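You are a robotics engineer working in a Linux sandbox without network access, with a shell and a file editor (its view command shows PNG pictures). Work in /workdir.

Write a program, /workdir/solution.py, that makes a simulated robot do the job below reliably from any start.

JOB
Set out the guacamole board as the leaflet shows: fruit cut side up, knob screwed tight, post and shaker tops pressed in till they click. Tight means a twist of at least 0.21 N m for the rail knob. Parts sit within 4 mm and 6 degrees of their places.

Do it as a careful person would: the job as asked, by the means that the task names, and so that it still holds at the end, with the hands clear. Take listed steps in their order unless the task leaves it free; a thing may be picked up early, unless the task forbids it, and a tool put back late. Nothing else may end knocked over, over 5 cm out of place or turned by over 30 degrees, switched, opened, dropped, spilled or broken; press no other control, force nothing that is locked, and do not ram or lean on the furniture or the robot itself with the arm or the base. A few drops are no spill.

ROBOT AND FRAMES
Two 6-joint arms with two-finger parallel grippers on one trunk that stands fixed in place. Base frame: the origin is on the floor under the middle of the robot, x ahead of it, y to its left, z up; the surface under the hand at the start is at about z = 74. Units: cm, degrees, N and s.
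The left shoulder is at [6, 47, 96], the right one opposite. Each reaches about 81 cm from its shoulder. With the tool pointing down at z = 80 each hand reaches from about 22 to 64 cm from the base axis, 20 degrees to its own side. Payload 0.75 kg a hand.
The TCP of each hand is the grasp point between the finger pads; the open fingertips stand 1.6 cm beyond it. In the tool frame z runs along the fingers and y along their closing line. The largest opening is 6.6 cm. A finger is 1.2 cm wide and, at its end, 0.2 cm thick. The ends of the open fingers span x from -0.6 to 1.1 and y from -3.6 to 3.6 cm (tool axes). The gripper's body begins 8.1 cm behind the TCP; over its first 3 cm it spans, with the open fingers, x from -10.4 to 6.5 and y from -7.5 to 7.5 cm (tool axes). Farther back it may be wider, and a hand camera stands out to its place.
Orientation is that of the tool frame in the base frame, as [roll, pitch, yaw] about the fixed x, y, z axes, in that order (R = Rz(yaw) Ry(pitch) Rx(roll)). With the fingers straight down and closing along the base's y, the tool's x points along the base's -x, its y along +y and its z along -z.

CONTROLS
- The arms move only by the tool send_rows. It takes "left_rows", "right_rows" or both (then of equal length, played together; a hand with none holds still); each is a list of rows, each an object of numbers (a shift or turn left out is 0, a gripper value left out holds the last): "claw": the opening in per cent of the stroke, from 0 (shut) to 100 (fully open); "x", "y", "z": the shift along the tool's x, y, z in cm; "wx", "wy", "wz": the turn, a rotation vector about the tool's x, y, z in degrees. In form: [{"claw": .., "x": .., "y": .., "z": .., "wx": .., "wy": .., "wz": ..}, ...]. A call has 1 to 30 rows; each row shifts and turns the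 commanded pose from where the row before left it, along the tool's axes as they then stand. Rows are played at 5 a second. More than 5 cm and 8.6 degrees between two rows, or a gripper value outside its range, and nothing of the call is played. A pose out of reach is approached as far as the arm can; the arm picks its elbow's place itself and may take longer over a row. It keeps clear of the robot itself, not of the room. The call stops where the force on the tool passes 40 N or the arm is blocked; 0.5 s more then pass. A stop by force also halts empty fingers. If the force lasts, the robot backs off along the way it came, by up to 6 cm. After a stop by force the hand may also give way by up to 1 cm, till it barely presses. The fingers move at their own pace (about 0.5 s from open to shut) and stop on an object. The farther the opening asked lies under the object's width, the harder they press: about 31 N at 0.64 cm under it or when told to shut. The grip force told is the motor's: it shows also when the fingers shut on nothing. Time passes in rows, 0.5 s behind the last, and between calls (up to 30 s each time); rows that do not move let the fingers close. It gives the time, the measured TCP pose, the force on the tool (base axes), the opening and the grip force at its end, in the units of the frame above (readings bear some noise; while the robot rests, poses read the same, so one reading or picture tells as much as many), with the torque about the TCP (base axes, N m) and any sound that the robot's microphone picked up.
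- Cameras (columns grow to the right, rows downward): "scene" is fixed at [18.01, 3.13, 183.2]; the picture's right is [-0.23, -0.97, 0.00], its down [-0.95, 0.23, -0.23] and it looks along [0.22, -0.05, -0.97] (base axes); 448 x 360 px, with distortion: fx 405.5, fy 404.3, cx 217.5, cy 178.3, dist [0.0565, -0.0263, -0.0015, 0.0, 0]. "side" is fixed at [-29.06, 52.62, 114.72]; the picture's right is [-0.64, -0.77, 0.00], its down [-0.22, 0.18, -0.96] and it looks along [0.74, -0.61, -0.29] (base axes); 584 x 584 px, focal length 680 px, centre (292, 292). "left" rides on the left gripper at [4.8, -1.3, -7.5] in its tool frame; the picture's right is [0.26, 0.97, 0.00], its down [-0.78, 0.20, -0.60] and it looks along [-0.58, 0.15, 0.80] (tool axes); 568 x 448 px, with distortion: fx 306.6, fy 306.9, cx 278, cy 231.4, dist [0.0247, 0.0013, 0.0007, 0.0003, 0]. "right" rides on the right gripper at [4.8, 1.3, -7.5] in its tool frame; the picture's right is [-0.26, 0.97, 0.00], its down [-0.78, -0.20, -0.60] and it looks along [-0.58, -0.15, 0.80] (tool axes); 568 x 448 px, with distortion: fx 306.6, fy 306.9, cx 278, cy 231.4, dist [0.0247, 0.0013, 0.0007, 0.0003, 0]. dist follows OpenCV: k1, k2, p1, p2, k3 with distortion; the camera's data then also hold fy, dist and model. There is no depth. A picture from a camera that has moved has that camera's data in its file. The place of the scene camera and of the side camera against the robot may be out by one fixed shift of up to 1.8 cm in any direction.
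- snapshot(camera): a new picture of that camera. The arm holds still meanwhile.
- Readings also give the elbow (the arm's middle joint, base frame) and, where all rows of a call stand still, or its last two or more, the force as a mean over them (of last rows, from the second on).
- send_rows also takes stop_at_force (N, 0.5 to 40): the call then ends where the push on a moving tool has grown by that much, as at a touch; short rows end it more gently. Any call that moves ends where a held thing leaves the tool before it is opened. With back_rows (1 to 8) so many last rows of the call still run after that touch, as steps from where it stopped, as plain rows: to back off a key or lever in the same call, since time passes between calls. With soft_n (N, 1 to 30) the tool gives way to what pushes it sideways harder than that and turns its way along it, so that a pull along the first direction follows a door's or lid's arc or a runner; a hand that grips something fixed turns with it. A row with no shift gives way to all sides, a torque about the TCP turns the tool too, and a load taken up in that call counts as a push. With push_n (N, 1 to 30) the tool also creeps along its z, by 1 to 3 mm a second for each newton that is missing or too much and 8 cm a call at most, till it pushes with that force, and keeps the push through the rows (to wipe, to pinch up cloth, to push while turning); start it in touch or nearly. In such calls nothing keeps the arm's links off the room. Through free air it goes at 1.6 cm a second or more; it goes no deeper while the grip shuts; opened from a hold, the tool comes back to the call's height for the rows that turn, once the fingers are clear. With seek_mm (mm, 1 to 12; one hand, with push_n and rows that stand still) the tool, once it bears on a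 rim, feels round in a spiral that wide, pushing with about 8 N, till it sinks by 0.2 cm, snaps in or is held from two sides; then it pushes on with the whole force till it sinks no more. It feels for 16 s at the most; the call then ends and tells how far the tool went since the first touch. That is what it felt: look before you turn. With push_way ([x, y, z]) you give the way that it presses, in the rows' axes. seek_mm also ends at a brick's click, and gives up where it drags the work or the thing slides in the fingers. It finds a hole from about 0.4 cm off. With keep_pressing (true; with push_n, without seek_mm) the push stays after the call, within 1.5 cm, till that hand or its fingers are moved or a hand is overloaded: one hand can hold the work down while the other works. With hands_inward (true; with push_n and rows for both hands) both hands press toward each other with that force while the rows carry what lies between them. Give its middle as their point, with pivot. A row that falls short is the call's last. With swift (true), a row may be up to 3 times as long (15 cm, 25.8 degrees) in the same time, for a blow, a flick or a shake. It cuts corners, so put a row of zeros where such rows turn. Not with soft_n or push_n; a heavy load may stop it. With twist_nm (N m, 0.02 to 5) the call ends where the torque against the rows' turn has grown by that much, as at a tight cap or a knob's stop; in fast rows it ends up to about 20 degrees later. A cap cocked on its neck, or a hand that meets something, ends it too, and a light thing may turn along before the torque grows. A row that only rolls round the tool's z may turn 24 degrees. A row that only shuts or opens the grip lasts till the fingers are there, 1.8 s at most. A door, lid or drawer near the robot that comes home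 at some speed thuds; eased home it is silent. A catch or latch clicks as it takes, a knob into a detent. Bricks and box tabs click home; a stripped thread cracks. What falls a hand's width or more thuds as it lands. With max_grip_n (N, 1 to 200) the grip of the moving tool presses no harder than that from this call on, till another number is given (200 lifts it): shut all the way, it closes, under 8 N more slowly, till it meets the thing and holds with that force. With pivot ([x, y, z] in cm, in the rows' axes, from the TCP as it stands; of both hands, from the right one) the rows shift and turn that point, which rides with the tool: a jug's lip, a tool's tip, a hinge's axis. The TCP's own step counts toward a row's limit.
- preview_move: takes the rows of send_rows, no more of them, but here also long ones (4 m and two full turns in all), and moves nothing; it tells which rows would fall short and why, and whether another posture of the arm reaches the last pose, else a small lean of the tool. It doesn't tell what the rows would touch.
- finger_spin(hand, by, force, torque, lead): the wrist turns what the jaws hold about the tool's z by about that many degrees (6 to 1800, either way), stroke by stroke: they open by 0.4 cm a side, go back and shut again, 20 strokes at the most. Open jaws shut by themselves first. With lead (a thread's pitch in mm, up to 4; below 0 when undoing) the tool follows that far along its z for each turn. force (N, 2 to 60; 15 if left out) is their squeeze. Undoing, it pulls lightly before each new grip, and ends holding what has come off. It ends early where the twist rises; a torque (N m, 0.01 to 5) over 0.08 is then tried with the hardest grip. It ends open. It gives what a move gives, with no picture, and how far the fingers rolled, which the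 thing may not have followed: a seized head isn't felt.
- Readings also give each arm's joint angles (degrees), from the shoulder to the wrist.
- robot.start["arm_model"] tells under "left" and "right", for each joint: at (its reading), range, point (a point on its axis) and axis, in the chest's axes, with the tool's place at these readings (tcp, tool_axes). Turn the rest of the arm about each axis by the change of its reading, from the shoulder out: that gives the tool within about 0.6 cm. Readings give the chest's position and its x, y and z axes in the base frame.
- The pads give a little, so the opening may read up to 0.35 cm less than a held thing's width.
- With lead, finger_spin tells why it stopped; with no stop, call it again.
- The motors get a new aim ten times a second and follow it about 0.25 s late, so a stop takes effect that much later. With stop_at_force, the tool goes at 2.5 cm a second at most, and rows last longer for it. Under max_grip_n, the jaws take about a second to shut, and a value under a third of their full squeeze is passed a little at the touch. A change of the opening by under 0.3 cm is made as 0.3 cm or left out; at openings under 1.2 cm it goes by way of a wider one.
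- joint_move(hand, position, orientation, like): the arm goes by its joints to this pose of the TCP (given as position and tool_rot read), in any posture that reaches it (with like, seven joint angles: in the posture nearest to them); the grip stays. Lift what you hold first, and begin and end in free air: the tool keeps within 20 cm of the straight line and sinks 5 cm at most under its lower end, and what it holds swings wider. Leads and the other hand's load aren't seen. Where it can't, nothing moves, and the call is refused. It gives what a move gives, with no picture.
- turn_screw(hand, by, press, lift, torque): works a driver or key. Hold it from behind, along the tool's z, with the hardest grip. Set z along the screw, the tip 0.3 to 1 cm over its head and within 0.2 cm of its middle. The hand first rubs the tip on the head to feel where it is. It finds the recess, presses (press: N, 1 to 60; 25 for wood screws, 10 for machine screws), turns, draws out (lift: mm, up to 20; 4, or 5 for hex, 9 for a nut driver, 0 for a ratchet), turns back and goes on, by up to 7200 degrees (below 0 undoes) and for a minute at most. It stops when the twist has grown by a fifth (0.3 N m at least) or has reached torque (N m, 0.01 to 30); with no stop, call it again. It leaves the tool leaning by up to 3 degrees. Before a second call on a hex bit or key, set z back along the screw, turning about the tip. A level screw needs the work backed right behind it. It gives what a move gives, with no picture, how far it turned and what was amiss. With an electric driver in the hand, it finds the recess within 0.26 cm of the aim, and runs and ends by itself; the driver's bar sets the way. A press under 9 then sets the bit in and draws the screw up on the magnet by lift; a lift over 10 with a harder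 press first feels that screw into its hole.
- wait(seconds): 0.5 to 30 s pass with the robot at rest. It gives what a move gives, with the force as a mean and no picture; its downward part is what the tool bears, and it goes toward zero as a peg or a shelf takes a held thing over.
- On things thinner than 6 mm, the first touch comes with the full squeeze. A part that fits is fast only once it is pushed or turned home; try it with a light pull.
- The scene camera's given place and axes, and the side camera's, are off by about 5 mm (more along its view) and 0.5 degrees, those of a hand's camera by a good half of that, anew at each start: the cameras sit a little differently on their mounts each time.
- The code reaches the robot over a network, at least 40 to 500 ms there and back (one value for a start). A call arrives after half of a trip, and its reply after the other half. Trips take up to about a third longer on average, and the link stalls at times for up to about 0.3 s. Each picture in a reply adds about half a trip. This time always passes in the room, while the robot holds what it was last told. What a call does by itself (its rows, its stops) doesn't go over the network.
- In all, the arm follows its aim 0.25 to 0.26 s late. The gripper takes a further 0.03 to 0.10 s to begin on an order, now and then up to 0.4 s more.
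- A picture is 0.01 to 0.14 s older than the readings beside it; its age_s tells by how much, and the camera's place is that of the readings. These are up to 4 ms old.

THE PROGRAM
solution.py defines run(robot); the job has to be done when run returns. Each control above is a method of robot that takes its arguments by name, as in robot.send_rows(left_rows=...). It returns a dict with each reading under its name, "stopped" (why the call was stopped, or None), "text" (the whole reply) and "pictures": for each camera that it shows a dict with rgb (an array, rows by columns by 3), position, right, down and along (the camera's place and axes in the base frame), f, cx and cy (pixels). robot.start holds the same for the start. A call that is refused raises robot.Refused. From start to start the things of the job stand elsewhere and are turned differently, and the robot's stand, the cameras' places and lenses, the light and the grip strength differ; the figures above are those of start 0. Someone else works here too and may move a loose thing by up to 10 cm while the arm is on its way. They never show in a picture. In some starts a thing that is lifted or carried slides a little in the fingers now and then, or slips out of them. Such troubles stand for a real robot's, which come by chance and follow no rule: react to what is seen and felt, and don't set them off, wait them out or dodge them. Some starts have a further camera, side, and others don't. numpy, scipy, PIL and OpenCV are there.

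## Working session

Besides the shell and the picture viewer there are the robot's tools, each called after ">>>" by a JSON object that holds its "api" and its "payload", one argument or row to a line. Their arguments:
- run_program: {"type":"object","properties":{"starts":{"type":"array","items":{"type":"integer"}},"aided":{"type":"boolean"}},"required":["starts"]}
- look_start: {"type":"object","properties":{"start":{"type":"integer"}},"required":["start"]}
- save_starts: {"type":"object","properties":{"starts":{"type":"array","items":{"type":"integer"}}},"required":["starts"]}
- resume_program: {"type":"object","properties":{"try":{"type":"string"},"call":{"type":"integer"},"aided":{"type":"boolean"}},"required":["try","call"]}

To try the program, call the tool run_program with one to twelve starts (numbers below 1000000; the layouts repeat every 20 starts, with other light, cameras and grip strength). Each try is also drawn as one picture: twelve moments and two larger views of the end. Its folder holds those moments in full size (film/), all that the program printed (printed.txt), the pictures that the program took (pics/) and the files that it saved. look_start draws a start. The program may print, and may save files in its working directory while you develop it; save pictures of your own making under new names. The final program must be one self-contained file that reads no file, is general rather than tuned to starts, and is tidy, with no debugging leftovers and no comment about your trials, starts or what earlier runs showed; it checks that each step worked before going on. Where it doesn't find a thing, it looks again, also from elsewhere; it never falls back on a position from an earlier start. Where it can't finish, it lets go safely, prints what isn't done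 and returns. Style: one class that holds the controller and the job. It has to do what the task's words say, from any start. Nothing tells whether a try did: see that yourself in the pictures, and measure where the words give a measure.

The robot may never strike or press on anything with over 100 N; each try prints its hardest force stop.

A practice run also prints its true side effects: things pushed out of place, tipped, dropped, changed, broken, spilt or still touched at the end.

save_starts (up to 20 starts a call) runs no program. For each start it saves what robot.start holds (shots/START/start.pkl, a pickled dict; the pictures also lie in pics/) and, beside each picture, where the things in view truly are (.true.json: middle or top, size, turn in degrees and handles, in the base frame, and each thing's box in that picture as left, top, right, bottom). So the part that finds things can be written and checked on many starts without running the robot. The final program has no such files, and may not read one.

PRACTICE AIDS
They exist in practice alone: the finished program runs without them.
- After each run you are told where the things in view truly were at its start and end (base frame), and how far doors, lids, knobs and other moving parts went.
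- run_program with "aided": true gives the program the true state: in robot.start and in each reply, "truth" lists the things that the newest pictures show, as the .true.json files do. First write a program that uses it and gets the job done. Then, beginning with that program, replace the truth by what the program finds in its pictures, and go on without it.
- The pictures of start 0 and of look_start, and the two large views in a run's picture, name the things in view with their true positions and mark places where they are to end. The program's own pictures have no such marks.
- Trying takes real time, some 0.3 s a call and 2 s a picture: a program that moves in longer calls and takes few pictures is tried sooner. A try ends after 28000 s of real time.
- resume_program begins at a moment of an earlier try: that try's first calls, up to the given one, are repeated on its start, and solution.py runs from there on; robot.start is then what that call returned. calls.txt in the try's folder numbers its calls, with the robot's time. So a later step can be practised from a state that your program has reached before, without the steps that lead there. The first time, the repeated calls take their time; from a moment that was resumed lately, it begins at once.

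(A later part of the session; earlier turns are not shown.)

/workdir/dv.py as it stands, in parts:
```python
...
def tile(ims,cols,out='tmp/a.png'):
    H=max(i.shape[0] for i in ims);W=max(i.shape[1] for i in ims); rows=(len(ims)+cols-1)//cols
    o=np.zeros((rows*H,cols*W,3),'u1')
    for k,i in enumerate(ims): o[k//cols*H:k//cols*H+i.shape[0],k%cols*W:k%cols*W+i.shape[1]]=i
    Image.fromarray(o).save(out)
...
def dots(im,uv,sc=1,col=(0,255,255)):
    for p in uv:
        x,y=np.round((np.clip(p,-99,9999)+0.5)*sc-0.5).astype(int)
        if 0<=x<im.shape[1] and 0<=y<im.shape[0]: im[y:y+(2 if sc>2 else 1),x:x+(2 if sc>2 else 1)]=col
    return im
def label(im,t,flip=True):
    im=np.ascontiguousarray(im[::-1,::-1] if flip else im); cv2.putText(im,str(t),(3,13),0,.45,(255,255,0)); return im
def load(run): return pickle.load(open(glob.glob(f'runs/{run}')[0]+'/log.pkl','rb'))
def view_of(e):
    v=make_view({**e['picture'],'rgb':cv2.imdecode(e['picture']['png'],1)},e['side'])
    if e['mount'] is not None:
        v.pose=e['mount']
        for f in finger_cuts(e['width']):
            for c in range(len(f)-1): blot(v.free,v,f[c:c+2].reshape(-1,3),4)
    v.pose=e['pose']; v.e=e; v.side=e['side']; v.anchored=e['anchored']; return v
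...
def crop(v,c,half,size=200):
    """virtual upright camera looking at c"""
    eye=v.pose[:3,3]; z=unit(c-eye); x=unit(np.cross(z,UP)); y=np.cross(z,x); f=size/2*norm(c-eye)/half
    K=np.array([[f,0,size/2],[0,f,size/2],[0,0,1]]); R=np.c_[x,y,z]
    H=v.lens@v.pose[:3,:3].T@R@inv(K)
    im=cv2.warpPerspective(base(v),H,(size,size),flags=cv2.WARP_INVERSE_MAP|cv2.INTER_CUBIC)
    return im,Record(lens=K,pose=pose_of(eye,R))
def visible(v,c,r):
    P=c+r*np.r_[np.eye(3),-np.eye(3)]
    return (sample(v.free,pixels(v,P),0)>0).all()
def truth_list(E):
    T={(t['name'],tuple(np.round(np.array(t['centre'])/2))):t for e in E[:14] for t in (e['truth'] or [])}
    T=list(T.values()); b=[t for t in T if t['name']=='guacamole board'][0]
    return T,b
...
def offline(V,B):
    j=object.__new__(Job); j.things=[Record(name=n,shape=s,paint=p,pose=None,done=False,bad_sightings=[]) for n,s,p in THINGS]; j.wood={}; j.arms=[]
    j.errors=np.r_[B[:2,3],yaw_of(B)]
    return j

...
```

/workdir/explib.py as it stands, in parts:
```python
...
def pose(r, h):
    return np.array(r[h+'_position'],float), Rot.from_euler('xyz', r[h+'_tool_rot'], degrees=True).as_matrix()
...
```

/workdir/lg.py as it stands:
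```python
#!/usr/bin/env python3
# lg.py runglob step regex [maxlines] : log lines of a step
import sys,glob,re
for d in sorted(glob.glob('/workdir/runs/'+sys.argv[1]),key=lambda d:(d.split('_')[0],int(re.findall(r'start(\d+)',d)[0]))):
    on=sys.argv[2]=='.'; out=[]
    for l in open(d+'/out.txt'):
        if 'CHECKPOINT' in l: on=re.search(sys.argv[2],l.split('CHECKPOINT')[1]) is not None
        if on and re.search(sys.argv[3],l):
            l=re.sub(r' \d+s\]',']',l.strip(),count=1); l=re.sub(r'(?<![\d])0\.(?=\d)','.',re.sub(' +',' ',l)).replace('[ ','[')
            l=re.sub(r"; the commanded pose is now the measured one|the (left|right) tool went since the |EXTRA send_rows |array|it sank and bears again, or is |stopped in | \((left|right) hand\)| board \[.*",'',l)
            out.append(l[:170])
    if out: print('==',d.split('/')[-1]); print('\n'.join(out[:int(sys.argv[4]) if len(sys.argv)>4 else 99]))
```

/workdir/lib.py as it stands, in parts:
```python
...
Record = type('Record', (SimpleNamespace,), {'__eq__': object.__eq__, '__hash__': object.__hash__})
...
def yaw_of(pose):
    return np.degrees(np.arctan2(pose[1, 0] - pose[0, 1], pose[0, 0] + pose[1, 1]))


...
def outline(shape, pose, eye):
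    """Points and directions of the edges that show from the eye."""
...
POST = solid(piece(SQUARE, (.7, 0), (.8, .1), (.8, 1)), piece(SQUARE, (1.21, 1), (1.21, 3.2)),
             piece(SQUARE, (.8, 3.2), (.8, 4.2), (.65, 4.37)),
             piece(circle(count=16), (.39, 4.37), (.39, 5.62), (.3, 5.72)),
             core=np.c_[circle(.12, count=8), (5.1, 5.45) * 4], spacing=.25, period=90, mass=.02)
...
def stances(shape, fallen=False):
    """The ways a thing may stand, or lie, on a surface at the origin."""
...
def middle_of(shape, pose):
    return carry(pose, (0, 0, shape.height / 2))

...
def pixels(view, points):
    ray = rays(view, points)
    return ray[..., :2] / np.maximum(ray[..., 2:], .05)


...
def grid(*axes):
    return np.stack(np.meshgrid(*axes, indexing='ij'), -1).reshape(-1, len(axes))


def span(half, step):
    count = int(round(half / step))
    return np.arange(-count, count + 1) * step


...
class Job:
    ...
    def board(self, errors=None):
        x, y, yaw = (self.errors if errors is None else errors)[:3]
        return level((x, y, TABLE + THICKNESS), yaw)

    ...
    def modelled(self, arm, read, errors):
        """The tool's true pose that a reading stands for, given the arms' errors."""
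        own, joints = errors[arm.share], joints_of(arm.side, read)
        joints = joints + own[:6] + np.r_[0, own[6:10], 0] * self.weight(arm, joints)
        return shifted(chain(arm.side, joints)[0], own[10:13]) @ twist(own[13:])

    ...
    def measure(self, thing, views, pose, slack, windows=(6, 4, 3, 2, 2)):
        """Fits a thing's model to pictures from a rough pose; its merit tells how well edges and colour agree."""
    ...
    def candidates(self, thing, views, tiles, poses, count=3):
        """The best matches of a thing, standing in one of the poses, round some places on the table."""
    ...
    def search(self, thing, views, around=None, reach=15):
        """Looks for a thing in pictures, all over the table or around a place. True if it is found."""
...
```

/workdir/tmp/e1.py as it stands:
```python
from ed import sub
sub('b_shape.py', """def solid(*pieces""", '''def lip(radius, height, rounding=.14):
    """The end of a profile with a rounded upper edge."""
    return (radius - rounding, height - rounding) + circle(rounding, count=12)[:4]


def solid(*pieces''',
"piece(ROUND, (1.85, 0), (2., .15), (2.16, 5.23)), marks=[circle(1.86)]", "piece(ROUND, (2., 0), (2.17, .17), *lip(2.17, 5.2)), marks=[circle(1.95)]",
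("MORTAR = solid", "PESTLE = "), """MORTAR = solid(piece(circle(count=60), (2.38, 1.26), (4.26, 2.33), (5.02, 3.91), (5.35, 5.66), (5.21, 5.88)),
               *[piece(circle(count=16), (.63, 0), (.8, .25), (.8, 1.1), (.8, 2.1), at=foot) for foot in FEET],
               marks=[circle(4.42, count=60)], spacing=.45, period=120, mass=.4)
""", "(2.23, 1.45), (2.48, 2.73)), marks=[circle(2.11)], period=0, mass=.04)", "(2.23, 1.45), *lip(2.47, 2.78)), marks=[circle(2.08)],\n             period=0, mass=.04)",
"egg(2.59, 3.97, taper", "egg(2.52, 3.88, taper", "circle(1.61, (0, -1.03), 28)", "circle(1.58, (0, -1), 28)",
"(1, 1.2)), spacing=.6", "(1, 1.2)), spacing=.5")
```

```bash
cd /workdir && cat src/c_vis.py src/dev.py dv.py build.py; cat cal/d6.py
```

```text
# ---------------------------------------------------------------- pictures

COLOUR_MIX = np.float32([[1 / 3, 1 / 3, 1 / 3], [1.2, -1.2, 0], [.4, .4, -.8]]).T


def make_view(picture, camera):
    """A picture without distortion, as lightness and two hues, with its field of edge directions."""
    lens = np.array([[picture['f'], 0, picture['cx']], [0, picture.get('fy', picture['f']), picture['cy']], [0, 0, 1.]])
    rows, columns = picture['rgb'].shape[:2]
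    maps = cv2.initUndistortRectifyMap(lens, np.array(picture.get('dist', np.zeros(5)), float), None, lens,
                                       (columns, rows), cv2.CV_32FC1)
    rgb = cv2.remap(cv2.GaussianBlur(np.float32(picture['rgb']), (0, 0), .8), *maps, cv2.INTER_CUBIC,
                    borderMode=cv2.BORDER_REPLICATE)
    rgb = np.maximum(rgb, 0) + 12
    colour = np.log(rgb) @ COLOUR_MIX
    colour[..., 0] -= np.percentile(colour[::8, ::8, 0], 65 if camera in SHOULDER else 50)
    across, down = cv2.Sobel(colour, -1, 1, 0, scale=1 / 8), cv2.Sobel(colour, -1, 0, 1, scale=1 / 8)
    xx, yy, xy = (across**2).sum(2), (down**2).sum(2), (across * down).sum(2)
    left, _, right = np.linalg.svd(np.array([picture['right'], picture['down'], picture['along']]).T)
    pose = pose_of(picture['position'], left @ right)
    free = (np.minimum(*maps) > 3) & (maps[0] < columns - 4) & (maps[1] < rows - 4)
    return Record(lens=lens, pose=pose, told=pose, rgb=rgb, colour=colour, free=np.uint8(free), near=camera in SHOULDER,
                  field=np.dstack([xx - yy, 2 * xy]) / (xx + yy + .035**2)[..., None])


def likeness(colours, paint):
    """How well colours agree with a paint (0 to 1); hues that are stronger than a strong one count less."""
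    if paint is None:
        return np.ones(colours.shape[:-1], np.float32)
    off = (colours - np.float32(paint)) / np.float32((.45, .16, .16))
    stronger = (off * paint > 0) & (np.abs(paint) > (9, .28, .28))
    return np.exp(-.5 * (np.where(stronger, .3 * off, off)**2).sum(-1))


def rays(view, points):
    return (points - view.pose[:3, 3]) @ view.pose[:3, :3] @ view.lens.T


def pixels(view, points):
    ray = rays(view, points)
    return ray[..., :2] / np.maximum(ray[..., 2:], .05)


def sample(image, at, method=cv2.INTER_LINEAR):
    """An image's values at a list or a table of pixels; zero outside the image."""
    if not at.size:
        return np.zeros(at.shape[:-1] + image.shape[2:], image.dtype)
    table = np.float32(np.clip(at, -9, 9999)).reshape(len(at), -1, 2)
    return cv2.remap(image, table, None, method).reshape(at.shape[:-1] + image.shape[2:])


def trace(view, points, ways):
    """Pixels of edge points, and the edges' normals in the picture."""
    at = pixels(view, points)
    return at, unit(pixels(view, points + .01 * ways) - at) @ np.array([[0, 1], [-1, 0]])


def doubled(normals):
    return np.float32(np.c_[normals[:, 0]**2 - normals[:, 1]**2, 2 * normals.prod(1)])


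def blot(mask, view, points, margin=3):
    """Takes the convex hull of points out of a mask."""
    if rays(view, points)[:, 2].max() > 1:
        hull = cv2.convexHull(np.int32(np.round(np.clip(pixels(view, points), -20000, 20000))))
        cv2.fillConvexPoly(mask, hull, 0)
        cv2.polylines(mask, [hull], True, 0, 2 * margin)


def swept(view, image, points, shifts):
    """An image's values at points for each of many shifts: shift, point, channel."""
    ray = np.float32(rays(view, points)).T
    step = np.float32(shifts @ view.pose[:3, :3] @ view.lens.T).T[..., None]
    depth = np.maximum(ray[2] + step[2], 1)
    return cv2.remap(image, (ray[0] + step[0]) / depth, (ray[1] + step[1]) / depth, cv2.INTER_NEAREST)


def sweep(view, field, points, ways, shifts):
    """How well edges match the picture's, on average over their points, for each of many shifts."""
    if not len(points):
        return np.zeros(len(shifts))
    wanted = doubled(trace(view, points, ways)[1]).ravel() / len(points)
    return swept(view, field, points, shifts).reshape(len(shifts), -1) @ wanted


def grid(*axes):
    return np.stack(np.meshgrid(*axes, indexing='ij'), -1).reshape(-1, len(axes))


def span(half, step):
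    count = int(round(half / step))
    return np.arange(-count, count + 1) * step


def nearest_edges(view, at, normals, window):
    """The offset of the likeliest edge along each normal, and how distinct that edge is (0 to 1)."""
    steps = np.arange(-window - 1, window + 1.01, .5)
    across = at[:, None] + steps[:, None] * normals[:, None]
    colours = sample(view.rgb, across, cv2.INTER_CUBIC)
    colours = colours / (colours.mean(1, keepdims=True) + 1) @ COLOUR_MIX
    slope = norm(colours[:, 2:] - colours[:, :-2], axis=2)
    aligned = (unit(sample(view.field, across[:, 2:-2])) * doubled(normals)[:, None]).sum(2)
    aligned = np.clip((aligned - .35) / .4, 0, 1)
    steps, before, here, after = steps[2:-2], slope[:, :-2], slope[:, 1:-1], slope[:, 2:]
    merit = (here >= before) * (here > after) * aligned * here / (here + .08) * np.exp(-.8 * (steps / window)**2)
    best = np.arange(len(at)), merit.argmax(1)
    before, here, after, found = before[best], here[best], after[best], merit[best] > 0
    offsets = steps[best[1]] + .25 * (before - after) / np.minimum(before - 2 * here + after, -1e-9)
    return np.where(found, offsets, 0), found * aligned[best] * here**2 / (here**2 + .03**2)


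def fit(edges_of, pose, sights, slack, centre, windows=(6, 4, 3, 2, 2)):
    """Moves a pose till its edges lie on those in the pictures.

    sights are (view, mask) pairs, and slack is the expected error of the pose as a twist about centre.
    """
    change, prior = np.zeros(6), np.diag(1 / np.square(slack))
    for window in windows:
        now, parts, total = twist(change, centre) @ pose, [], 0
        for view, mask in sights:
            points, ways = edges_of(now, view.pose[:3, 3])
            at, normals = trace(view, points, ways)
            seen = sample(mask, at, cv2.INTER_NEAREST) > 0
            total += len(seen)
            points, at, normals = points[seen], at[seen], normals[seen]
            pull = np.c_[normals, -(normals * at).sum(1)] @ view.lens @ view.pose[:3, :3].T / rays(view, points)[:, 2:]
            parts.append(np.c_[pull, np.radians(np.cross(points - centre - change[:3], pull)),
                               np.transpose(nearest_edges(view, at, normals, window))])
        table = np.vstack(parts)
        slopes, offsets, distinct, step = table[:, :6], table[:, 6], table[:, 7], np.zeros(6)
        for scale in (.8, .6, .45, .45, .45):
            weighted = slopes.T * distinct / (1 + ((offsets - slopes @ step) / (scale * window + .4))**2)**2
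            step = np.linalg.solve(weighted @ slopes + prior, weighted @ offsets - prior @ change)
        change += step
    support = (distinct * np.exp(-((offsets - slopes @ step) / 1.6)**4)).sum()
    return Record(pose=twist(change, centre) @ pose, change=change, firmness=weighted @ slopes, support=support,
                  quality=support / (len(table) + 2), seen=len(table) * len(sights) / (total + 1))




# ======== development only
import pickle as _pk, time as _tm, traceback as _tb, os as _os
_LOG = Record(out=None, calls=0, time=0., moves=[], views=[], t0=_tm.time(), truth=None, cap=3300, most=900)
np.set_printoptions(suppress=True, precision=2, linewidth=220)


def note(*a):
    s = ' '.join(f'{x:.2f}' if isinstance(x, (float, np.floating)) else str(x) for x in a)
    print(f'[{_LOG.calls} {_LOG.time:.0f}s]', s, file=_LOG.out, flush=True)


def trace_move(arm, aim, run, err, weight, miss, last):
    _LOG.moves.append(dict(call=_LOG.calls, side=arm.side, aim=aim, run=run, err=err, weight=weight, miss=miss, last=last, heading=arm.heading.copy(), held=arm.held.name if arm.held else None))


def _things(job):
    return [{k: (v.copy() if isinstance(v, np.ndarray) else v) for k, v in vars(t).items() if not isinstance(v, Record)} for t in job.things]


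def trace_view(job, view, picture, arm):
    if _LOG.out is None: return
    p = {k: v for k, v in picture.items() if k != 'rgb'}
    p['png'] = cv2.imencode('.jpg', picture['rgb'], [cv2.IMWRITE_JPEG_QUALITY, 97, cv2.IMWRITE_JPEG_SAMPLING_FACTOR, cv2.IMWRITE_JPEG_SAMPLING_FACTOR_444])[1]
    view.entry = dict(call=_LOG.calls, side=arm.side if arm else 'scene', picture=p, pose=view.pose, board=job.board(), errors=job.errors.copy(),
                      width=job.width(arm) if arm else None, mount=arm.mount if arm else None, read=arm.read if arm else None, anchored=getattr(view, 'anchored', None),
                      things=_things(job), truth=_LOG.truth, held=arm.held.name if arm and arm.held else None)
    _LOG.views.append(view.entry)


def trace_things(job, view):
    if hasattr(view, 'entry'): view.entry['things'] = _things(job)


class _Proxy:
    def __init__(s, robot):
        s.r, s.start, s.Refused = robot, robot.start, robot.Refused

    def __getattr__(s, name):
        def f(**kw):
            r = getattr(s.r, name)(**kw)
            _LOG.calls += 1
            if _tm.time() - _LOG.t0 > _LOG.cap or _LOG.calls > _LOG.most: raise TimeoutError('dev cap')
            _LOG.time = r.get('time', _LOG.time)
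            _LOG.truth = r.get('truth', _LOG.truth)
            extra = {k: v for k, v in r.items() if not k.startswith(('left_', 'right_', 'chest', 'left joints', 'right joints')) and k not in ('text', 'truth', 'pictures', 'time', 'taken', 'stopped', 'stops so far')}
            if extra: note('   EXTRA', name, extra, *[(r[s + '_torque'], r[s + '_contact_force']) for s in ('left', 'right') if s + '_rows' in kw])
            return r
        return f


def run(robot):
    _LOG.out = open('out.txt', 'w')
    _LOG.truth = robot.start.get('truth')
    try:
        _main(_Proxy(robot))
    except Exception:
        note(_tb.format_exc()); print('CRASH', _tb.format_exc()[-300:])
    finally:
        note('real', _tm.time() - _LOG.t0, 'cpu', _tm.process_time(), 'MB', __import__('resource').getrusage(0).ru_maxrss // 1024)
        _pk.dump(dict(moves=_LOG.moves, views=_LOG.views), open('log.pkl', 'wb'))


def checkpoint(job, label):
    r = job.call('wait', seconds=.5)
    plain = lambda o: {k: v for k, v in vars(o).items() if isinstance(v, (np.ndarray, float, int, str, bool, type(None)))}
    _pk.dump(dict(job=plain(job), things=[plain(t) for t in job.things], arms=[plain(a) for a in job.arms], calls=_LOG.calls,
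                  held=[a.held and job.things.index(a.held) for a in job.arms]), open(_key(r), 'wb'))
    note('CHECKPOINT', label)


def _key(r):
    return '/workdir/states/%.1f_%.0f_%.0f.pkl' % (r['time'], r['left_position'][0], r['right_position'][0])


def restore(robot):
    job = Job.__new__(Job)
    if robot.start['time'] < 1:
        job.__init__(robot); return job
    now = robot.start; robot.start = _pk.load(open('/workdir/shots/0/start.pkl', 'rb')); job.__init__(robot); job.reading = now
    d = _pk.load(open(_key(now), 'rb')); _LOG.calls = d['calls']
    for o, v in zip([job] + job.things + job.arms, [d['job']] + d['things'] + d['arms']): vars(o).update(v)
    for a, h in zip(job.arms, d['held']): a.held = h and job.things[h]
    return job


def _main(robot):
    restore(robot).run()


def note_truth(job, thing):
    T = _LOG.truth or []
    b = [t for t in T if t['name'] == 'guacamole board']
    C = [t for t in T if thing.name in t['name'] and (thing.name != 'rail' or t['name'] == 'cup rail')]
    if b and C:
        B = level((*b[0]['centre'][:2], 76.35), np.clip(yaw_of(job.board()), b[0]['yaw'] + 89.5, b[0]['yaw'] + 90.5))
        t = min(C, key=lambda t: norm(np.array(t['centre']) - thing.pose[:3, 3]))
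        note('  TRUTH', t['name'], carry(inv(B), t['centre']), 'foot', t['foot_top_z'][0] - 76.35, 'yaw', t['yaw'] - b[0]['yaw'], 'tilt', t['tilt'], 'board', b[0]['centre'], b[0]['yaw'])
import sys,pickle,glob; sys.path.insert(0,'/workdir')
from lib import *
import lib
from PIL import Image
def tile(ims,cols,out='tmp/a.png'):
    H=max(i.shape[0] for i in ims);W=max(i.shape[1] for i in ims); rows=(len(ims)+cols-1)//cols
    o=np.zeros((rows*H,cols*W,3),'u1')
    for k,i in enumerate(ims): o[k//cols*H:k//cols*H+i.shape[0],k%cols*W:k%cols*W+i.shape[1]]=i
    Image.fromarray(o).save(out)
def base(v,sc=1,gamma=.7): return cv2.resize((255*(np.clip(v.rgb-12,0,255)/255.)**gamma).astype('u1'),None,fx=sc,fy=sc,interpolation=cv2.INTER_CUBIC if sc>=1 else cv2.INTER_AREA)
def dots(im,uv,sc=1,col=(0,255,255)):
    for p in uv:
        x,y=np.round((np.clip(p,-99,9999)+0.5)*sc-0.5).astype(int)
        if 0<=x<im.shape[1] and 0<=y<im.shape[0]: im[y:y+(2 if sc>2 else 1),x:x+(2 if sc>2 else 1)]=col
    return im
def label(im,t,flip=True):
    im=np.ascontiguousarray(im[::-1,::-1] if flip else im); cv2.putText(im,str(t),(3,13),0,.45,(255,255,0)); return im
def load(run): return pickle.load(open(glob.glob(f'runs/{run}')[0]+'/log.pkl','rb'))
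def view_of(e):
    v=make_view({**e['picture'],'rgb':cv2.imdecode(e['picture']['png'],1)},e['side'])
    if e['mount'] is not None:
        v.pose=e['mount']
        for f in finger_cuts(e['width']):
            for c in range(len(f)-1): blot(v.free,v,f[c:c+2].reshape(-1,3),4)
    v.pose=e['pose']; v.e=e; v.side=e['side']; v.anchored=e['anchored']; return v
def survey(k):
    L=load(f'{"006" if k<4 else "011" if k<12 else "012"}_start{k}'); E=L['views']
    if len(E)>15: E=E[:7]+E[13:20]+E[-1:]
    return E
def truth_of(k):
    T={}
    import json
    for f in sorted(glob.glob(f'/workdir/shots/{k}/pics/*.true.json')):
        d=json.load(open(f)); d=d['things'] if isinstance(d,dict) else d
        for t in d: T[(t['name'],tuple(t['centre']))]=t
    return list(T.values())
def crop(v,c,half,size=200):
    """virtual upright camera looking at c"""
    eye=v.pose[:3,3]; z=unit(c-eye); x=unit(np.cross(z,UP)); y=np.cross(z,x); f=size/2*norm(c-eye)/half
    K=np.array([[f,0,size/2],[0,f,size/2],[0,0,1]]); R=np.c_[x,y,z]
    H=v.lens@v.pose[:3,:3].T@R@inv(K)
    im=cv2.warpPerspective(base(v),H,(size,size),flags=cv2.WARP_INVERSE_MAP|cv2.INTER_CUBIC)
    return im,Record(lens=K,pose=pose_of(eye,R))
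def visible(v,c,r):
    P=c+r*np.r_[np.eye(3),-np.eye(3)]
    return (sample(v.free,pixels(v,P),0)>0).all()
def truth_list(E):
    T={(t['name'],tuple(np.round(np.array(t['centre'])/2))):t for e in E[:14] for t in (e['truth'] or [])}
    T=list(T.values()); b=[t for t in T if t['name']=='guacamole board'][0]
    return T,b
_cache={}
def layout(k):
    """views moved into the true frame (via the board), truth list"""
    if k not in _cache:
        E=survey(k); T,b=truth_list(E); V=[view_of(e) for e in E]; last=E[13]['board']
        B=level((*b['centre'][:2],76.35),np.clip(yaw_of(last),b['yaw']+89.7,b['yaw']+90.3))
        j=object.__new__(Job)
        for v in V:
            if v.anchored==False:
                a=Record(side=v.side,held=None,share=slice(3,22) if v.side=='left' else slice(22,41)); v.pose=B@inv(last)@j.modelled(a,v.e['read'],E[13]['errors'])@v.e['mount']
            else: v.pose=B@inv(v.e['board'])@v.pose
        _cache.clear(); _cache[k]=V,T,B
    return _cache[k]

def offline(V,B):
    j=object.__new__(Job); j.things=[Record(name=n,shape=s,paint=p,pose=None,done=False,bad_sightings=[]) for n,s,p in THINGS]; j.wood={}; j.arms=[]
    j.errors=np.r_[B[:2,3],yaw_of(B)]
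    return j

def planjob(k):
    P,B,err=pickle.load(open(f'cal/lay{k}.pkl','rb'))
    j=Job(Record(start=pickle.load(open('shots/0/start.pkl','rb')))); j.errors=err.copy(); j.errors[:3]=*B[:2,3],yaw_of(B)
    for t,p in zip(j.things,P):
        t.pose=p if p is None or tilt_of(p)>10 else level(p[:3,3],yaw_of(p))
    j.rail_home=P[3]
    return j
def lean_yaw(T): return round(float(np.degrees(np.arcsin(-T[2,0])))), round(float(np.degrees(np.arctan2(-T[0,1],T[1,1]))))
#!/usr/bin/env python3
import sys,glob
src=''.join(open(f).read() for f in sorted(glob.glob('/workdir/src/?_*.py')))
dev=src+open('/workdir/src/dev.py').read()
open('/workdir/lib.py','w').write(dev)
if 'final' in sys.argv:
    out=''.join(l for l in src.splitlines(True) if not l.rstrip().endswith('#DBG'))
else:
    out=dev+''.join('\n\n'+open(f).read() for f in sys.argv[1:] if f!='lib')
compile(out,'solution.py','exec')
if 'lib' not in sys.argv: open('/workdir/solution.py','w').write(out)
import dis,builtins,re
def _names(c):
    for i in dis.get_instructions(c):
        if i.opname in('LOAD_GLOBAL',): yield i.argval
    for k in c.co_consts:
        if hasattr(k,'co_code'): yield from _names(k)
G={'__name__':'x'}; c=compile(out,'solution.py','exec'); exec(c,G)
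bad={n for n in _names(c) if n not in G and not hasattr(builtins,n)}
assigned={a for l in out.splitlines() if ' = ' in l for a in re.findall(r'self\.(\w+)',l.rsplit(' = ',1)[0])}
bad|={a for a in re.findall(r'self\.(\w+)',out) if a not in assigned and not hasattr(G['Job'],a)}
if bad: print('UNDEFINED',bad); sys.exit(1)
from dv import *
import os,time
for k in map(int,sys.argv[1:]):
    V,T,B=layout(k); j=offline(V,B); L=pickle.load(open(f'cal/lay{k}.pkl','rb'))
    for th,p in zip(j.things,L[0]): th.pose=p
    post=j.things[-1]; post.pose=None; t0=time.time(); j.search(post,V); print(time.time()-t0)
    L[0][-1]=post.pose; pickle.dump(L,open(f'cal/lay{k}.pkl','wb'))
    j=planjob(k); post=j.post
    for _ in range(5):
        t0=time.time(); leg=j.plan(post)
        if leg is None: print('NONE'); break
        post.pose=j.board()@leg.target; print(leg.arm.side,leg.width,leg.final,np.array(leg.costs),post.pose[:3,3],post.pose[:3,2],round(time.time()-t0))
        if leg.final: break
```

```bash
cd /workdir && ./lg.py '020_start103' . 'search (post|knob)' 10; cat sv.py; cat py; cat cal/d4.py; cat cal/k1.py; cat cal/e1.py; ls runs | tail -15
```

```text
== 020_start103
[34] search knob [(.79, .49), (.28, .5), (.16, .18)] [31.55 22.98 74.58]
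[34] search post [(.38, .5), (.31, .36), (.27, .6)] [64.69 -31.86 73.34]
[54] search post [(.38, .54), (.38, .53), (.31, .33)] [53.14 -14.05 76.43]
[69] search post [(.37, .48), (.32, .55), (.32, .66)] [63.24 -31.59 75.15]
# ./py sv.py cols scale run:call[r][z] ...   (views with believed models overlaid; z = zoom centre)
from dv import *
cols=int(sys.argv[1]); sc0=float(sys.argv[2]); ims=[]
for c in sys.argv[3:]:
    if ':' in c: run,c=c.split(':'); L=load(run.replace('.','_start'))
    raw='r' in c; zoom='z' in c; c=int(c.rstrip('rz')); sc=sc0*(2 if zoom else 1)
    e=min(L['views'],key=lambda e:abs(e['call']-c)); v=view_of(e); im=base(v,sc,.55)
    if not raw:
        j=offline(None,e['board'])
        for t,d in zip(j.things,e['things']): t.pose=d['pose']
        for t in j.known():
            if t.shape in (TRAY,LEAFLET): continue
            p,_=outline(t.shape,t.pose,v.pose[:3,3]); p=p[j.unhidden(t,p,v.pose[:3,3])]; uv=pixels(v,p); dots(im,uv[sample(v.free,uv,0)>0],sc)
        uv=pixels(v,outline(BOARD,e['board'],v.pose[:3,3])[0]); dots(im,uv[sample(j.mask_for(v),uv,0)>0],sc,(255,0,255))
    if zoom: H,W=im.shape[:2]; im=im[H//10:H//10+H//2,W//4:W//4+W//2]
    ims.append(label(im,f"{run}:{e['call']} {e['side']} {e['held']}",v.pose[2,1]>0))
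tile(ims,cols)
#!/bin/sh
cd /workdir; rm -f tmp/a.png; PYTHONPATH=/workdir:$PYTHONPATH exec python "$@"
from dv import *
import os,time
lib._LOG.out=open(os.devnull,'w')
for k in map(int,sys.argv[1:]):
    V,T,B=layout(k); t=[t for t in T if 'post' in t['name']][0]; c=np.array(t['centre']); j=offline(V,B)
    for th,p in zip(j.things,pickle.load(open(f'cal/lay{k}.pkl','rb'))[0]): th.pose=p
    post=j.things[-1]; P=post.pose; post.pose=None
    if k in (3,19): P=pickle.load(open(f'cal/post{k}.pkl','rb'))
    for i,v in enumerate(V):
        core=carry(P,POST.core); core=core[j.unhidden(post,core,v.pose[:3,3])]
        if visible(v,c,1) and len(core) and (norm(v.pose[:3,3]-c)<50 or not v.near):
            C=sample(v.colour,pixels(v,core)); print('  ',i,round(norm(v.pose[:3,3]-c)),C[::2].mean(0),C[1::2].mean(0),likeness(C,post.paint))
    t0=time.time()
    tiles=grid(span(28,5.4),span(55,5.4),[0])+j.board()[:3,3]
    cand=j.candidates(post,V,tiles,stances(POST,True),12); out=[]
    for p in cand:
        close=[v for v in V if not v.near or norm(v.pose[:3,3]-p[:3,3])<50]
        g=j.measure(post,close,p,[.4,.4,.4,8,8,8]); s=carry(p,POST.core.mean(0))
        n=min(T,key=lambda t:norm(t['centre']-s))
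        out.append(f"{n['name'][-6:]}{norm(n['centre']-s):.0f}:{g.quality:.2f}/{g.like:.2f}")
    print(k,round(time.time()-t0),' '.join(out),flush=True)
from dv import *
import re
R={}
for d in sorted(glob.glob('runs/'+sys.argv[1])):
    V={e['call']:e for e in load(d[5:])['views']}; n=0
    for l in open(d+'/out.txt'):
        if ' LEG ' in l: name=l.split('LEG ')[1].split()[0]; n=0
        m=re.match(r'\[(\d+) .*refind .*\] \[(.*)\] like',l)
        if m: ch=np.array(m[2].split(),float)
        m=re.match(r'\[(\d+) .*pick miss \[(.*)\]',l)
        if m:
            n+=1
            if n==2:
                e=V[int(m[1])]; T=e['pose']@inv(e['mount']); v=np.array(m[2].split(),float)
                R.setdefault(name,[]).append([v[:3]@T[:3,1],ch[:3]@T[:3,1],v[2],norm(v[:2])])
for k,v in R.items(): v=np.array(v); print(f'{k:9}',len(v),'mean',v.mean(0),'sd',v.std(0),'max',abs(v).max(0))
# believed - true middle of held things over the board: along the view, across, up
from dv import *
def true_board(e):
    b=[t for t in e['truth'] or [] if t['name']=='guacamole board']
    return level((*b[0]['centre'][:2],76.35),np.clip(yaw_of(e['board']),b[0]['yaw']+89.5,b[0]['yaw']+90.5)) if b else None
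def held_of(e):
    T=[t for t in e['things'] if t['name']==e['held'] and t['pose'] is not None]
    return min(T,key=lambda t:norm(t['pose'][:3,3]-carry(e['pose']@inv(e['mount']),FINGERTIP)))
SH={n:s for n,s,_ in THINGS}
def err(e,P,cam=None,board=None):
    B=true_board(e); board=e['board'] if board is None else board; m=carry(B@inv(board),middle_of(SH[e['held']],P))
    C=[t for t in e['truth'] if e['held'] in t['name'] and (e['held']!='rail' or t['name']=='cup rail')]
    if not C: return None
    t=min(C,key=lambda t:norm(t['centre']-m)); a=unit((m-e['pose'][:3,3])*(1,1,0))
    return np.r_[np.c_[a,np.cross(UP,a),UP].T@(m-t['centre']),tilt_of(P)-t['tilt']]
def usable(e):
    if not e['held'] or not e['anchored'] or true_board(e) is None: return False
    t=held_of(e); p=inv(e['board']@t['place'])@t['pose']
    return norm(p[:2,3])<1.5 and p[2,3]>t['entries'][-1] and not ('cup' in e['held'] and any(x['name']=='cup rail' and x['tilt']>0 for x in e['truth']))
if __name__=='__main__':
    R={}
    for d in sorted(glob.glob('runs/'+sys.argv[1])):
        n={}
        for e in load(d[5:])['views']:
            if usable(e) and n.get(e['held'],0)<2 and (x:=err(e,held_of(e)['pose'])) is not None:
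                n[e['held']]=n.get(e['held'],0)+1; R.setdefault(e['held'],[]).append(x)
    for k,v in R.items(): v=np.array(v); print(f'{k:13}',len(v),'mean',v.mean(0),'sd',v.std(0),'max',abs(v).max(0))
019_start5
019_start7
019_start9
020_start100
020_start102
020_start103
020_start105
020_start106
020_start107
020_start108
020_start109
020_start111
020_start113
020_start116
020_start119
```

```bash
cd /workdir && cat > cal/f1.py <<'EOF'
from dv import *
import os,time
L=load('020_start103'); E=L['views']; print([(e['call'],e['side'],e['anchored']) for e in E[:16]])
V=[view_of(e) for e in E[:15]]
sc=[v for v in V if v.side=='scene'][0]; B=sc.e['board']
j=offline(V,B)
last=[e for e in E[:15] if e['side']!='scene'][-1]
for v in V:
    if v.side=='scene': continue
    if v.anchored: v.pose=B@inv(v.e['board'])@v.pose
    else:
        a=Record(side=v.side,held=None,share=slice(3,22) if v.side=='left' else slice(22,41)); v.pose=j.modelled(a,v.e['read'],last['errors'])@v.e['mount']
for t,d in zip(j.things,sc.e['things']): t.pose=d['pose']
post=j.things[-1]; post.pose=None
T,b=truth_list(E); t=[t for t in T if 'post' in t['name']][0]; print(t,b['centre'],B[:3,3],yaw_of(B),b['yaw'])
c=np.array(t['centre'])+np.r_[B[:2,3]-b['centre'][:2],0]
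t0=time.time(); j.search(post,V,c,3); print(time.time()-t0)
for f in j.last: print(round(f.merit,2),round(f.quality,2),round(f.like,2),f.pose[:3,3],f.pose[:3,2])
ims=[]
P=j.last[0].pose
for v in V:
    if visible(v,c,1):
        im,w=crop(v,c,5,260); dots(im,pixels(w,outline(POST,P,v.pose[:3,3])[0])); ims.append(label(im,f"{v.e['call']} {v.anchored}",False))
tile(ims,4)
EOF
./py cal/f1.py
```

```text
[(5, 'scene', None), (7, 'right', True), (9, 'right', True), (11, 'right', True), (13, 'right', False), (15, 'right', True), (17, 'right', True), (19, 'right', True), (22, 'left', True), (24, 'left', True), (26, 'left', True), (28, 'left', False), (30, 'left', True), (32, 'left', True), (34, 'left', True), (37, 'scene', None)]
{'name': 'rail post', 'centre': [63.1, 29.4, 75.2], 'size': [2.4, 2.4, 5.7], 'yaw': -102.0, 'tilt': 90, 'foot_top_z': [74.0, 76.4]} [48.1, -4.8, 75.2] [48.37 -4.76 76.35] 0.6244039659628079 -89.0
[0 0s] search post [(0.51, 0.51), (0.41, 0.44), (0.4, 0.51)] [60.52 30.15 75.17]
6.284797191619873
0.51 0.57 0.51 [60.52 30.15 75.17] [ 0.98 -0.2   0.01]
0.41 0.47 0.44 [60.75 30.12 74.96] [ 0.96 -0.22  0.18]
0.4 0.45 0.51 [60.65 30.36 75.13] [ 0.97 -0.23  0.  ]
0.25 0.33 0.3 [61.56 29.65 73.49] [ 0.09 -0.02  1.  ]
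0.24 0.33 0.3 [61.54 29.7  73.52] [ 0.09 -0.04  0.99]
0.23 0.29 0.82 [68.49 33.62 75.88] [-0.51 -0.85 -0.11]
0.18 0.36 0.26 [71.97 42.96 75.75] [-0.06 -1.   -0.02]
0.16 0.3 0.29 [73.76 40.74 75.57] [-0.44 -0.85  0.29]
0.14 0.2 0.29 [60.63 25.1  74.18] [-0.07 -0.05  1.  ]
0.1 0.27 0.24 [73.26 21.18 74.57] [-0.96 -0.05  0.28]
0.09 0.27 0.22 [59.5  21.21 74.92] [ 0.9  -0.    0.43]
0.09 0.22 0.25 [59.65 20.03 75.08] [0.89 0.35 0.3 ]
0.08 0.19 0.28 [73.09 23.29 74.88] [-0.91 -0.34  0.23]
0.07 0.16 0.31 [61.09 38.93 75.38] [ 0.96 -0.29  0.07]
0.05 0.19 0.23 [64.92 16.13 76.44] [ 0.45  0.88 -0.13]
```

View /workdir/tmp/a.png

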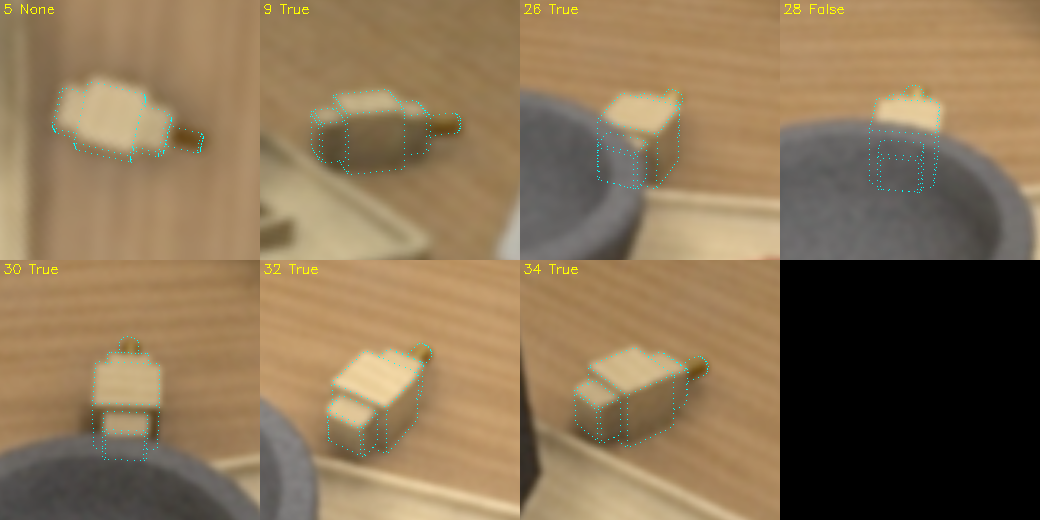

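```bash
cd /workdir && cat >> dv.py <<'EOF'

def surveyed(run):
    """job, survey views, truth (in the job's frame) of a run"""
    E=load(run)['views']; V=[view_of(e) for e in E[:15]]
    sc=[v for v in V if v.side=='scene'][0]; B=sc.e['board']; j=offline(V,B)
    last=[e for e in E[:15] if e['side']!='scene'][-1]
    for v in V:
        if v.side=='scene': continue
        if v.anchored: v.pose=B@inv(v.e['board'])@v.pose
        else:
            a=Record(side=v.side,held=None,share=slice(3,22) if v.side=='left' else slice(22,41)); v.pose=j.modelled(a,v.e['read'],last['errors'])@v.e['mount']
    for t,d in zip(j.things,sc.e['things']): t.pose=d['pose']
    T,b=truth_list(E); off=np.r_[B[:2,3]-b['centre'][:2],0]
    return j,V,[{**t,'centre':np.array(t['centre'])+off} for t in T]
EOF
cat > cal/f2.py <<'EOF'
from dv import *
import time
j,V,T=surveyed(sys.argv[1]); post=j.things[-1]; post.pose=None
tiles=grid(span(28,5.4),span(55,5.4),[0])+j.board()[:3,3]
t0=time.time(); cand=j.candidates(post,V,tiles,stances(POST,True),40); print(time.time()-t0)
for p in cand:
    close=[v for v in V if not v.near or norm(v.pose[:3,3]-p[:3,3])<50]
    t0=time.time(); g=j.measure(post,close,p,[.4,.4,.25,8,8,8]); s=middle_of(POST,p)
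    n=min(T,key=lambda t:norm(t['centre']-s))
    print(f"{n['name']} {norm(n['centre']-s):.0f}: q {g.quality:.2f} like {g.like:.2f} merit {g.merit:.2f}",s,p[:3,2],round(time.time()-t0,2))
EOF
./py cal/f2.py 020_start103
```

```text
46.05950427055359
chili cup 2: q 0.28 like 0.47 merit 0.27 [ 63.49 -29.99  75.71] [-0.17 -0.98  0.  ] 0.18
chili cup 2: q 0.30 like 0.56 merit 0.29 [ 65.23 -32.85  76.2 ] [-0.89  0.33  0.31] 0.14
chili cup 2: q 0.30 like 0.54 merit 0.29 [ 63.79 -32.34  75.71] [-0.17  0.98  0.  ] 0.19
guacamole board 12: q 0.24 like 0.51 merit 0.24 [ 53.89 -15.29  78.06] [-0.17 -0.98  0.  ] 0.3
chili cup 4: q 0.26 like 0.58 merit 0.26 [ 60.91 -30.98  76.2 ] [ 0.89 -0.33  0.31] 0.25
stone pestle 21: q 0.28 like 0.44 merit 0.28 [ 37.86 -60.86  75.71] [1. 0. 0.] 0.19
onion cup 22: q 0.29 like 0.31 merit 0.22 [ 60.61 -60.45  76.2 ] [0.89 0.33 0.31] 0.14
cup rail 10: q 0.27 like 0.28 merit 0.18 [ 26.37 -13.46  75.73] [-0.95  0.    0.31] 0.36
cup rail 7: q 0.28 like 0.33 merit 0.23 [ 26.37 -10.46  75.73] [-0.95  0.    0.31] 0.37
cup rail 10: q 0.32 like 0.30 merit 0.23 [ 25.17 -12.26  75.73] [-0.95  0.    0.31] 0.36
halved lime 14: q 0.33 like 0.35 merit 0.28 [ 22.47 -23.66  76.2 ] [-0.95  0.    0.31] 0.29
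stone pestle 21: q 0.29 like 0.22 merit 0.16 [ 36.78 -59.96  76.2 ] [0.95 0.   0.31] 0.19
halved lime 16: q 0.36 like 0.15 merit 0.13 [ 19.17 -24.43  76.2 ] [0.17 0.94 0.31] 0.27
chili cup 6: q 0.28 like 0.29 merit 0.20 [ 70.22 -34.05  75.73] [-0.48  0.82  0.31] 0.15
rail post 0: q 0.56 like 0.51 merit 0.56 [63.5  29.66 75.21] [ 0.94 -0.34  0.  ] 0.22
stone pestle 20: q 0.30 like 0.21 merit 0.15 [ 37.98 -59.96  76.2 ] [0.95 0.   0.31] 0.19
onion cup 23: q 0.28 like 0.34 merit 0.23 [ 62.   -61.99  75.71] [0.94 0.34 0.  ] 0.14
guacamole board 12: q 0.23 like 0.47 merit 0.23 [ 54.73 -14.78  78.08] [-0.89 -0.33  0.31] 0.31
halved lime 14: q 0.33 like 0.34 merit 0.27 [ 22.17 -23.66  75.73] [-0.95  0.    0.31] 0.3
onion cup 17: q 0.34 like 0.37 merit 0.30 [ 66.36 -56.66  75.71] [1. 0. 0.] 0.14
onion cup 15: q 0.39 like 0.44 merit 0.38 [ 70.86 -53.96  75.21] [1. 0. 0.] 0.11
guacamole board 14: q 0.26 like 0.41 merit 0.26 [ 53.57 -16.93  78.55] [-0.17  0.94  0.31] 0.32
rail post 1: q 0.34 like 0.54 merit 0.34 [63.5  29.96 75.71] [ 0.94 -0.34  0.  ] 0.22
chili cup 5: q 0.20 like 0.66 merit 0.20 [ 61.91 -27.89  76.2 ] [ 0.73 -0.61  0.31] 0.25
onion cup 18: q 0.50 like 0.39 merit 0.48 [ 64.59 -57.26  75.71] [-1.  0.  0.] 0.11
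onion cup 16: q 0.34 like 0.53 merit 0.33 [ 69.54 -54.94  75.21] [-0.94 -0.34  0.  ] 0.09
stone pestle 11: q 0.31 like 0.26 merit 0.19 [ 38.89 -49.19  75.71] [-0.17 -0.98  0.  ] 0.21
guacamole board 9: q 0.19 like 0.29 merit 0.14 [ 53.67 -10.6   78.55] [ 0.17 -0.94  0.31] 0.3
chili cup 5: q 0.25 like 0.25 merit 0.15 [ 69.63 -27.89  75.73] [-0.73 -0.61  0.31] 0.15
halved lime 19: q 0.25 like 0.22 merit 0.13 [ 17.   -21.64  75.71] [ 0.94 -0.34  0.  ] 0.33
halved lime 8: q 0.32 like 0.26 merit 0.21 [ 26.64 -27.19  75.71] [-0.94  0.34  0.  ] 0.28
chili cup 5: q 0.27 like 0.26 merit 0.17 [ 69.02 -27.38  75.73] [-0.48 -0.82  0.31] 0.15
stone pestle 11: q 0.23 like 0.27 merit 0.15 [ 40.39 -50.09  75.71] [-0.17 -0.98  0.  ] 0.22
rail post 14: q 0.37 like 0.37 merit 0.34 [71.35 40.86 75.71] [0.17 0.98 0.  ] 0.13
guacamole board 6: q 0.27 like 0.33 merit 0.22 [50.07 -9.7  78.55] [ 0.17 -0.94  0.31] 0.37
stone pestle 11: q 0.29 like 0.27 merit 0.19 [ 39.57 -49.    76.2 ] [ 0.17 -0.94  0.31] 0.22
guacamole board 12: q 0.24 like 0.51 merit 0.24 [ 50.17 -15.86  78.06] [0.5  0.87 0.  ] 0.33
rail post 12: q 0.29 like 0.38 merit 0.26 [69.12 40.35 76.2 ] [0.48 0.82 0.31] 0.13
stone pestle 16: q 0.32 like 0.43 merit 0.31 [ 41.53 -57.08  75.73] [-0.89 -0.33  0.31] 0.19
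rail post 0: q 0.56 like 0.51 merit 0.56 [63.66 29.44 75.21] [1. 0. 0.] 0.21
```

```bash
cd /workdir && grep -h -c . runs/020*/out.txt >/dev/null; for f in runs/01[4-9]*/out.txt runs/020*/out.txt; do grep -H -E 'slipped' $f | grep TROUBLE | sed 's/runs\///; s/\/out.txt//' ; done; cat rg.py; cat st.py
```

```text
017_start21:[123 282s] TROUBLE the mortar slipped out of the fingers
018_start12:[176 260s] TROUBLE the rail slipped out of the fingers
019_start11:[473 995s] TROUBLE the cilantro cup slipped out of the fingers
019_start12:[476 805s] TROUBLE the pestle slipped out of the fingers
019_start4:[745 1163s] TROUBLE the chili cup slipped out of the fingers
020_start105:[443 810s] TROUBLE the salt pot slipped out of the fingers
020_start106:[144 250s] TROUBLE the knob slipped out of the fingers
020_start106:[369 662s] TROUBLE the onion cup slipped out of the fingers
020_start107:[493 814s] TROUBLE the salt pot slipped out of the fingers
020_start107:[529 867s] TROUBLE the pepper pot slipped out of the fingers
020_start113:[389 670s] TROUBLE the chili cup slipped out of the fingers
#!/usr/bin/env python3
# rg.py 019.1 from to [regex] [width]
import sys,re
d='/workdir/runs/'+sys.argv[1].replace('.','_start'); a,b=int(sys.argv[2]),int(sys.argv[3]); print('==',sys.argv[1])
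for l in open(d+'/out.txt'):
    m=re.match(r'\[(\d+) ',l)
    if m and a<=int(m[1])<=b and re.search(sys.argv[4] if len(sys.argv)>4 else '.',l):
        l=re.sub(r' \d+s\]',']',l.strip(),count=1); l=re.sub(r'(?<![\d])0\.(?=\d)','.',re.sub(' +',' ',l)).replace('[ ','[')
        l=re.sub(r"; the commanded pose is now the measured one|the (left|right) tool went since the |EXTRA send_rows |array|it sank and bears again, or is |stopped in | \((left|right) hand\)| board \[.*",'',l)
        print(l[:int(sys.argv[5]) if len(sys.argv)>5 else 130])
# per step: calls / legs / seat tries
import sys,glob,re
for d in sorted(glob.glob('runs/'+sys.argv[1]),key=lambda d:int(d.split('start')[1])):
    out=[]; cur=None
    for l in open(d+'/out.txt'):
        m=re.match(r'\[(\d+) ',l)
        if not m: continue
        c=int(m[1])
        if 'CHECKPOINT' in l or ' real ' in l:
            if cur: out.append(f"{cur[0][:3]}{c-cur[1]}"+(f"L{cur[2]}" if cur[2]>1 else '')+(f"T{cur[3]}" if cur[3]>1 else '')+'f'*cur[4]+'p'*min(cur[5],1))
            cur=[l.split('CHECKPOINT')[-1].strip(),c,0,0,0,0]
        elif cur:
            cur[2]+=' LEG ' in l; cur[3]+=('  down' in l or 'stage 2.7' in l); cur[4]+='first touch' in l; cur[5]+="'pop'" in l
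    print(d.split('start')[1],' '.join(out))
```

```bash
cd /workdir && for s in 019.11:473 019.12:476 019.4:745 020.105:443 020.106:144 020.106:369 020.107:493 020.107:529 020.113:389; do r=${s%:*}; c=${s#*:}; ./rg.py $r $((c-4)) $((c+26)) 'closed|travel.*rows [1-9].*xxx|TROUBLE|heard|search|TRUTH|plan ' 120 | head -8; done; grep -h -i -E 'slip|slid|drop' runs/020*/printed.txt | sort | uniq -c
```

```text
== 019.11
[471] closed 4.29 28.20 [-.02 .09 .04 .09 .23 -.24]
[473] TROUBLE the cilantro cup slipped out of the fingers
[483] search cilantro cup [(.82, .7), (.18, .31)] [45.43 7.49 76.28]
[483] TRUTH cilantro cup [-3.82 17.09 2.55] foot -.05 yaw 231.00 tilt 0
[483] plan cilantro cup 7.74 2
[489] closed 4.26 29.10 [-.05 .04 -.31 -.42 .15 .35]
== 019.12
[474] closed 2.00 28.80 [.03 .11 -.06 -.11 .29 .18]
[476] TROUBLE the pestle slipped out of the fingers
[485] search pestle [(.85, .65), (.28, .32), (.2, .34)] [46.79 -41.64 74.61]
[485] TRUTH stone pestle [-1.84 -38.97 1.65] foot -1.85 yaw -1.00 tilt 0
[485] plan pestle 5.56 2
[490] closed 2.01 28.90 [.03 .08 -.01 .1 .18 .16]
[499] TRUTH stone pestle [1.46 -6.43 2.55] foot -1.05 yaw 31.00 tilt 1
== 019.4
[742] closed 4.26 33.00 [.04 .1 .09 -.01 -.25 .28]
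[744] {'heard': 'pop', 'row 6': 'the held thing left the tool'} ([.01, -.04, -.05], [-.3, -.5, -1.5])
[745] TROUBLE the chili cup slipped out of the fingers
[754] search chili cup [(.11, .17), (.1, .13), (.04, .07)] [57.74 -.22 78.25]
== 020.105
[441] closed 3.27 33.10 [-.06 -.01 .22 -.13 -.37 -.01]
[443] TROUBLE the salt pot slipped out of the fingers
[452] search salt pot [(.79, .72), (.33, .85), (.23, .55)] [47.35 -29.3 74.98]
[452] TRUTH salt pot [.08 -19.47 .65] foot -2.15 yaw 25.00 tilt 27
[452] plan salt pot 5.27 2
[458] closed 3.30 33.20 [-.07 -.08 -.31 -.07 .47 .3 ]
[469] TRUTH salt pot [-2.15 -9.92 1.15] foot -1.05 yaw 6.00 tilt 3
== 020.106
[142] closed 2.81 33.20 [-.06 .02 .05 .69 .19 -1.53]
[144] TROUBLE the knob slipped out of the fingers
[153] search knob [(.83, .62)] [36.98 21.13 74.51]
[153] TRUTH rail knob [-16.45 25.79 -.05] foot -1.85 yaw -1.00 tilt 0
[153] plan knob 11.08 13
[159] closed 2.89 33.00 [-.03 .18 -.01 -.11 2.23 -.84]
[169] {'first touch': [.18, .09, -.5], 'heard': 'pop', 'row 2': 'held from two sides'} ([-.03, .07, .0], [-.5, .2, 1.4])
== 020.106
[367] closed 4.27 32.70 [-.01 .04 -.05 .14 -.12 -1.01]
[369] TROUBLE the onion cup slipped out of the fingers
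[378] search onion cup [(.46, .33), (.46, .32), (.34, .26)] [57.2 -31.33 76.65]
[378] TRUTH onion cup [1.56 -24.75 .35] foot -2.05 yaw -67.00 tilt 90
[378] plan onion cup 1000.00 174
[384] TRUTH tomato cup [-1. 24.73 .75] foot -1.85 yaw 77.00 tilt 0
[384] plan tomato cup 10.33 13
== 020.107
[491] closed 3.28 33.30 [-.09 .03 -.03 .05 .02 .32]
[493] TROUBLE the salt pot slipped out of the fingers
[502] search salt pot [(.77, .69), (.29, .38), (.28, .58)] [51.03 -27.51 74.56]
[502] TRUTH salt pot [-1.28 -25.21 .25] foot -1.85 yaw 134.00 tilt 0
[502] plan salt pot 5.37 2
[508] closed 3.29 32.40 [.01 -.04 .04 -.38 .22 -.34]
[515] TRUTH salt pot [-2.21 -10.12 1.15] foot -1.05 yaw 132.00 tilt 2
== 020.107
[527] closed 3.30 33.20 [-0. -.01 .12 -.3 .27 .34]
[529] TROUBLE the pepper pot slipped out of the fingers
[538] search pepper pot [(.71, .58), (.27, .24), (.08, .14)] [58.07 -39.71 74.56]
[538] TRUTH pepper pot [5.92 -37.15 .25] foot -1.85 yaw 72.00 tilt 0
[538] plan pepper pot 5.29 2
[544] closed 3.28 33.20 [-.05 -.02 .11 .03 -.12 .21]
[555] TRUTH pepper pot [-2.17 -15.12 1.15] foot -1.05 yaw 170.00 tilt 2
== 020.113
[387] closed 4.23 31.30 [.03 -.15 .07 -.02 .25 -.51]
[389] TROUBLE the chili cup slipped out of the fingers
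[398] search chili cup [(.31, .16), (.3, .37), (.27, .35)] [53.33 -44.16 74.57]
      1 Trying again: the chili cup slipped out of the fingers.
      1 Trying again: the knob slipped out of the fingers.
      1 Trying again: the onion cup slipped out of the fingers.
      1 Trying again: the pepper pot slipped out of the fingers.
      2 Trying again: the salt pot slipped out of the fingers.
```

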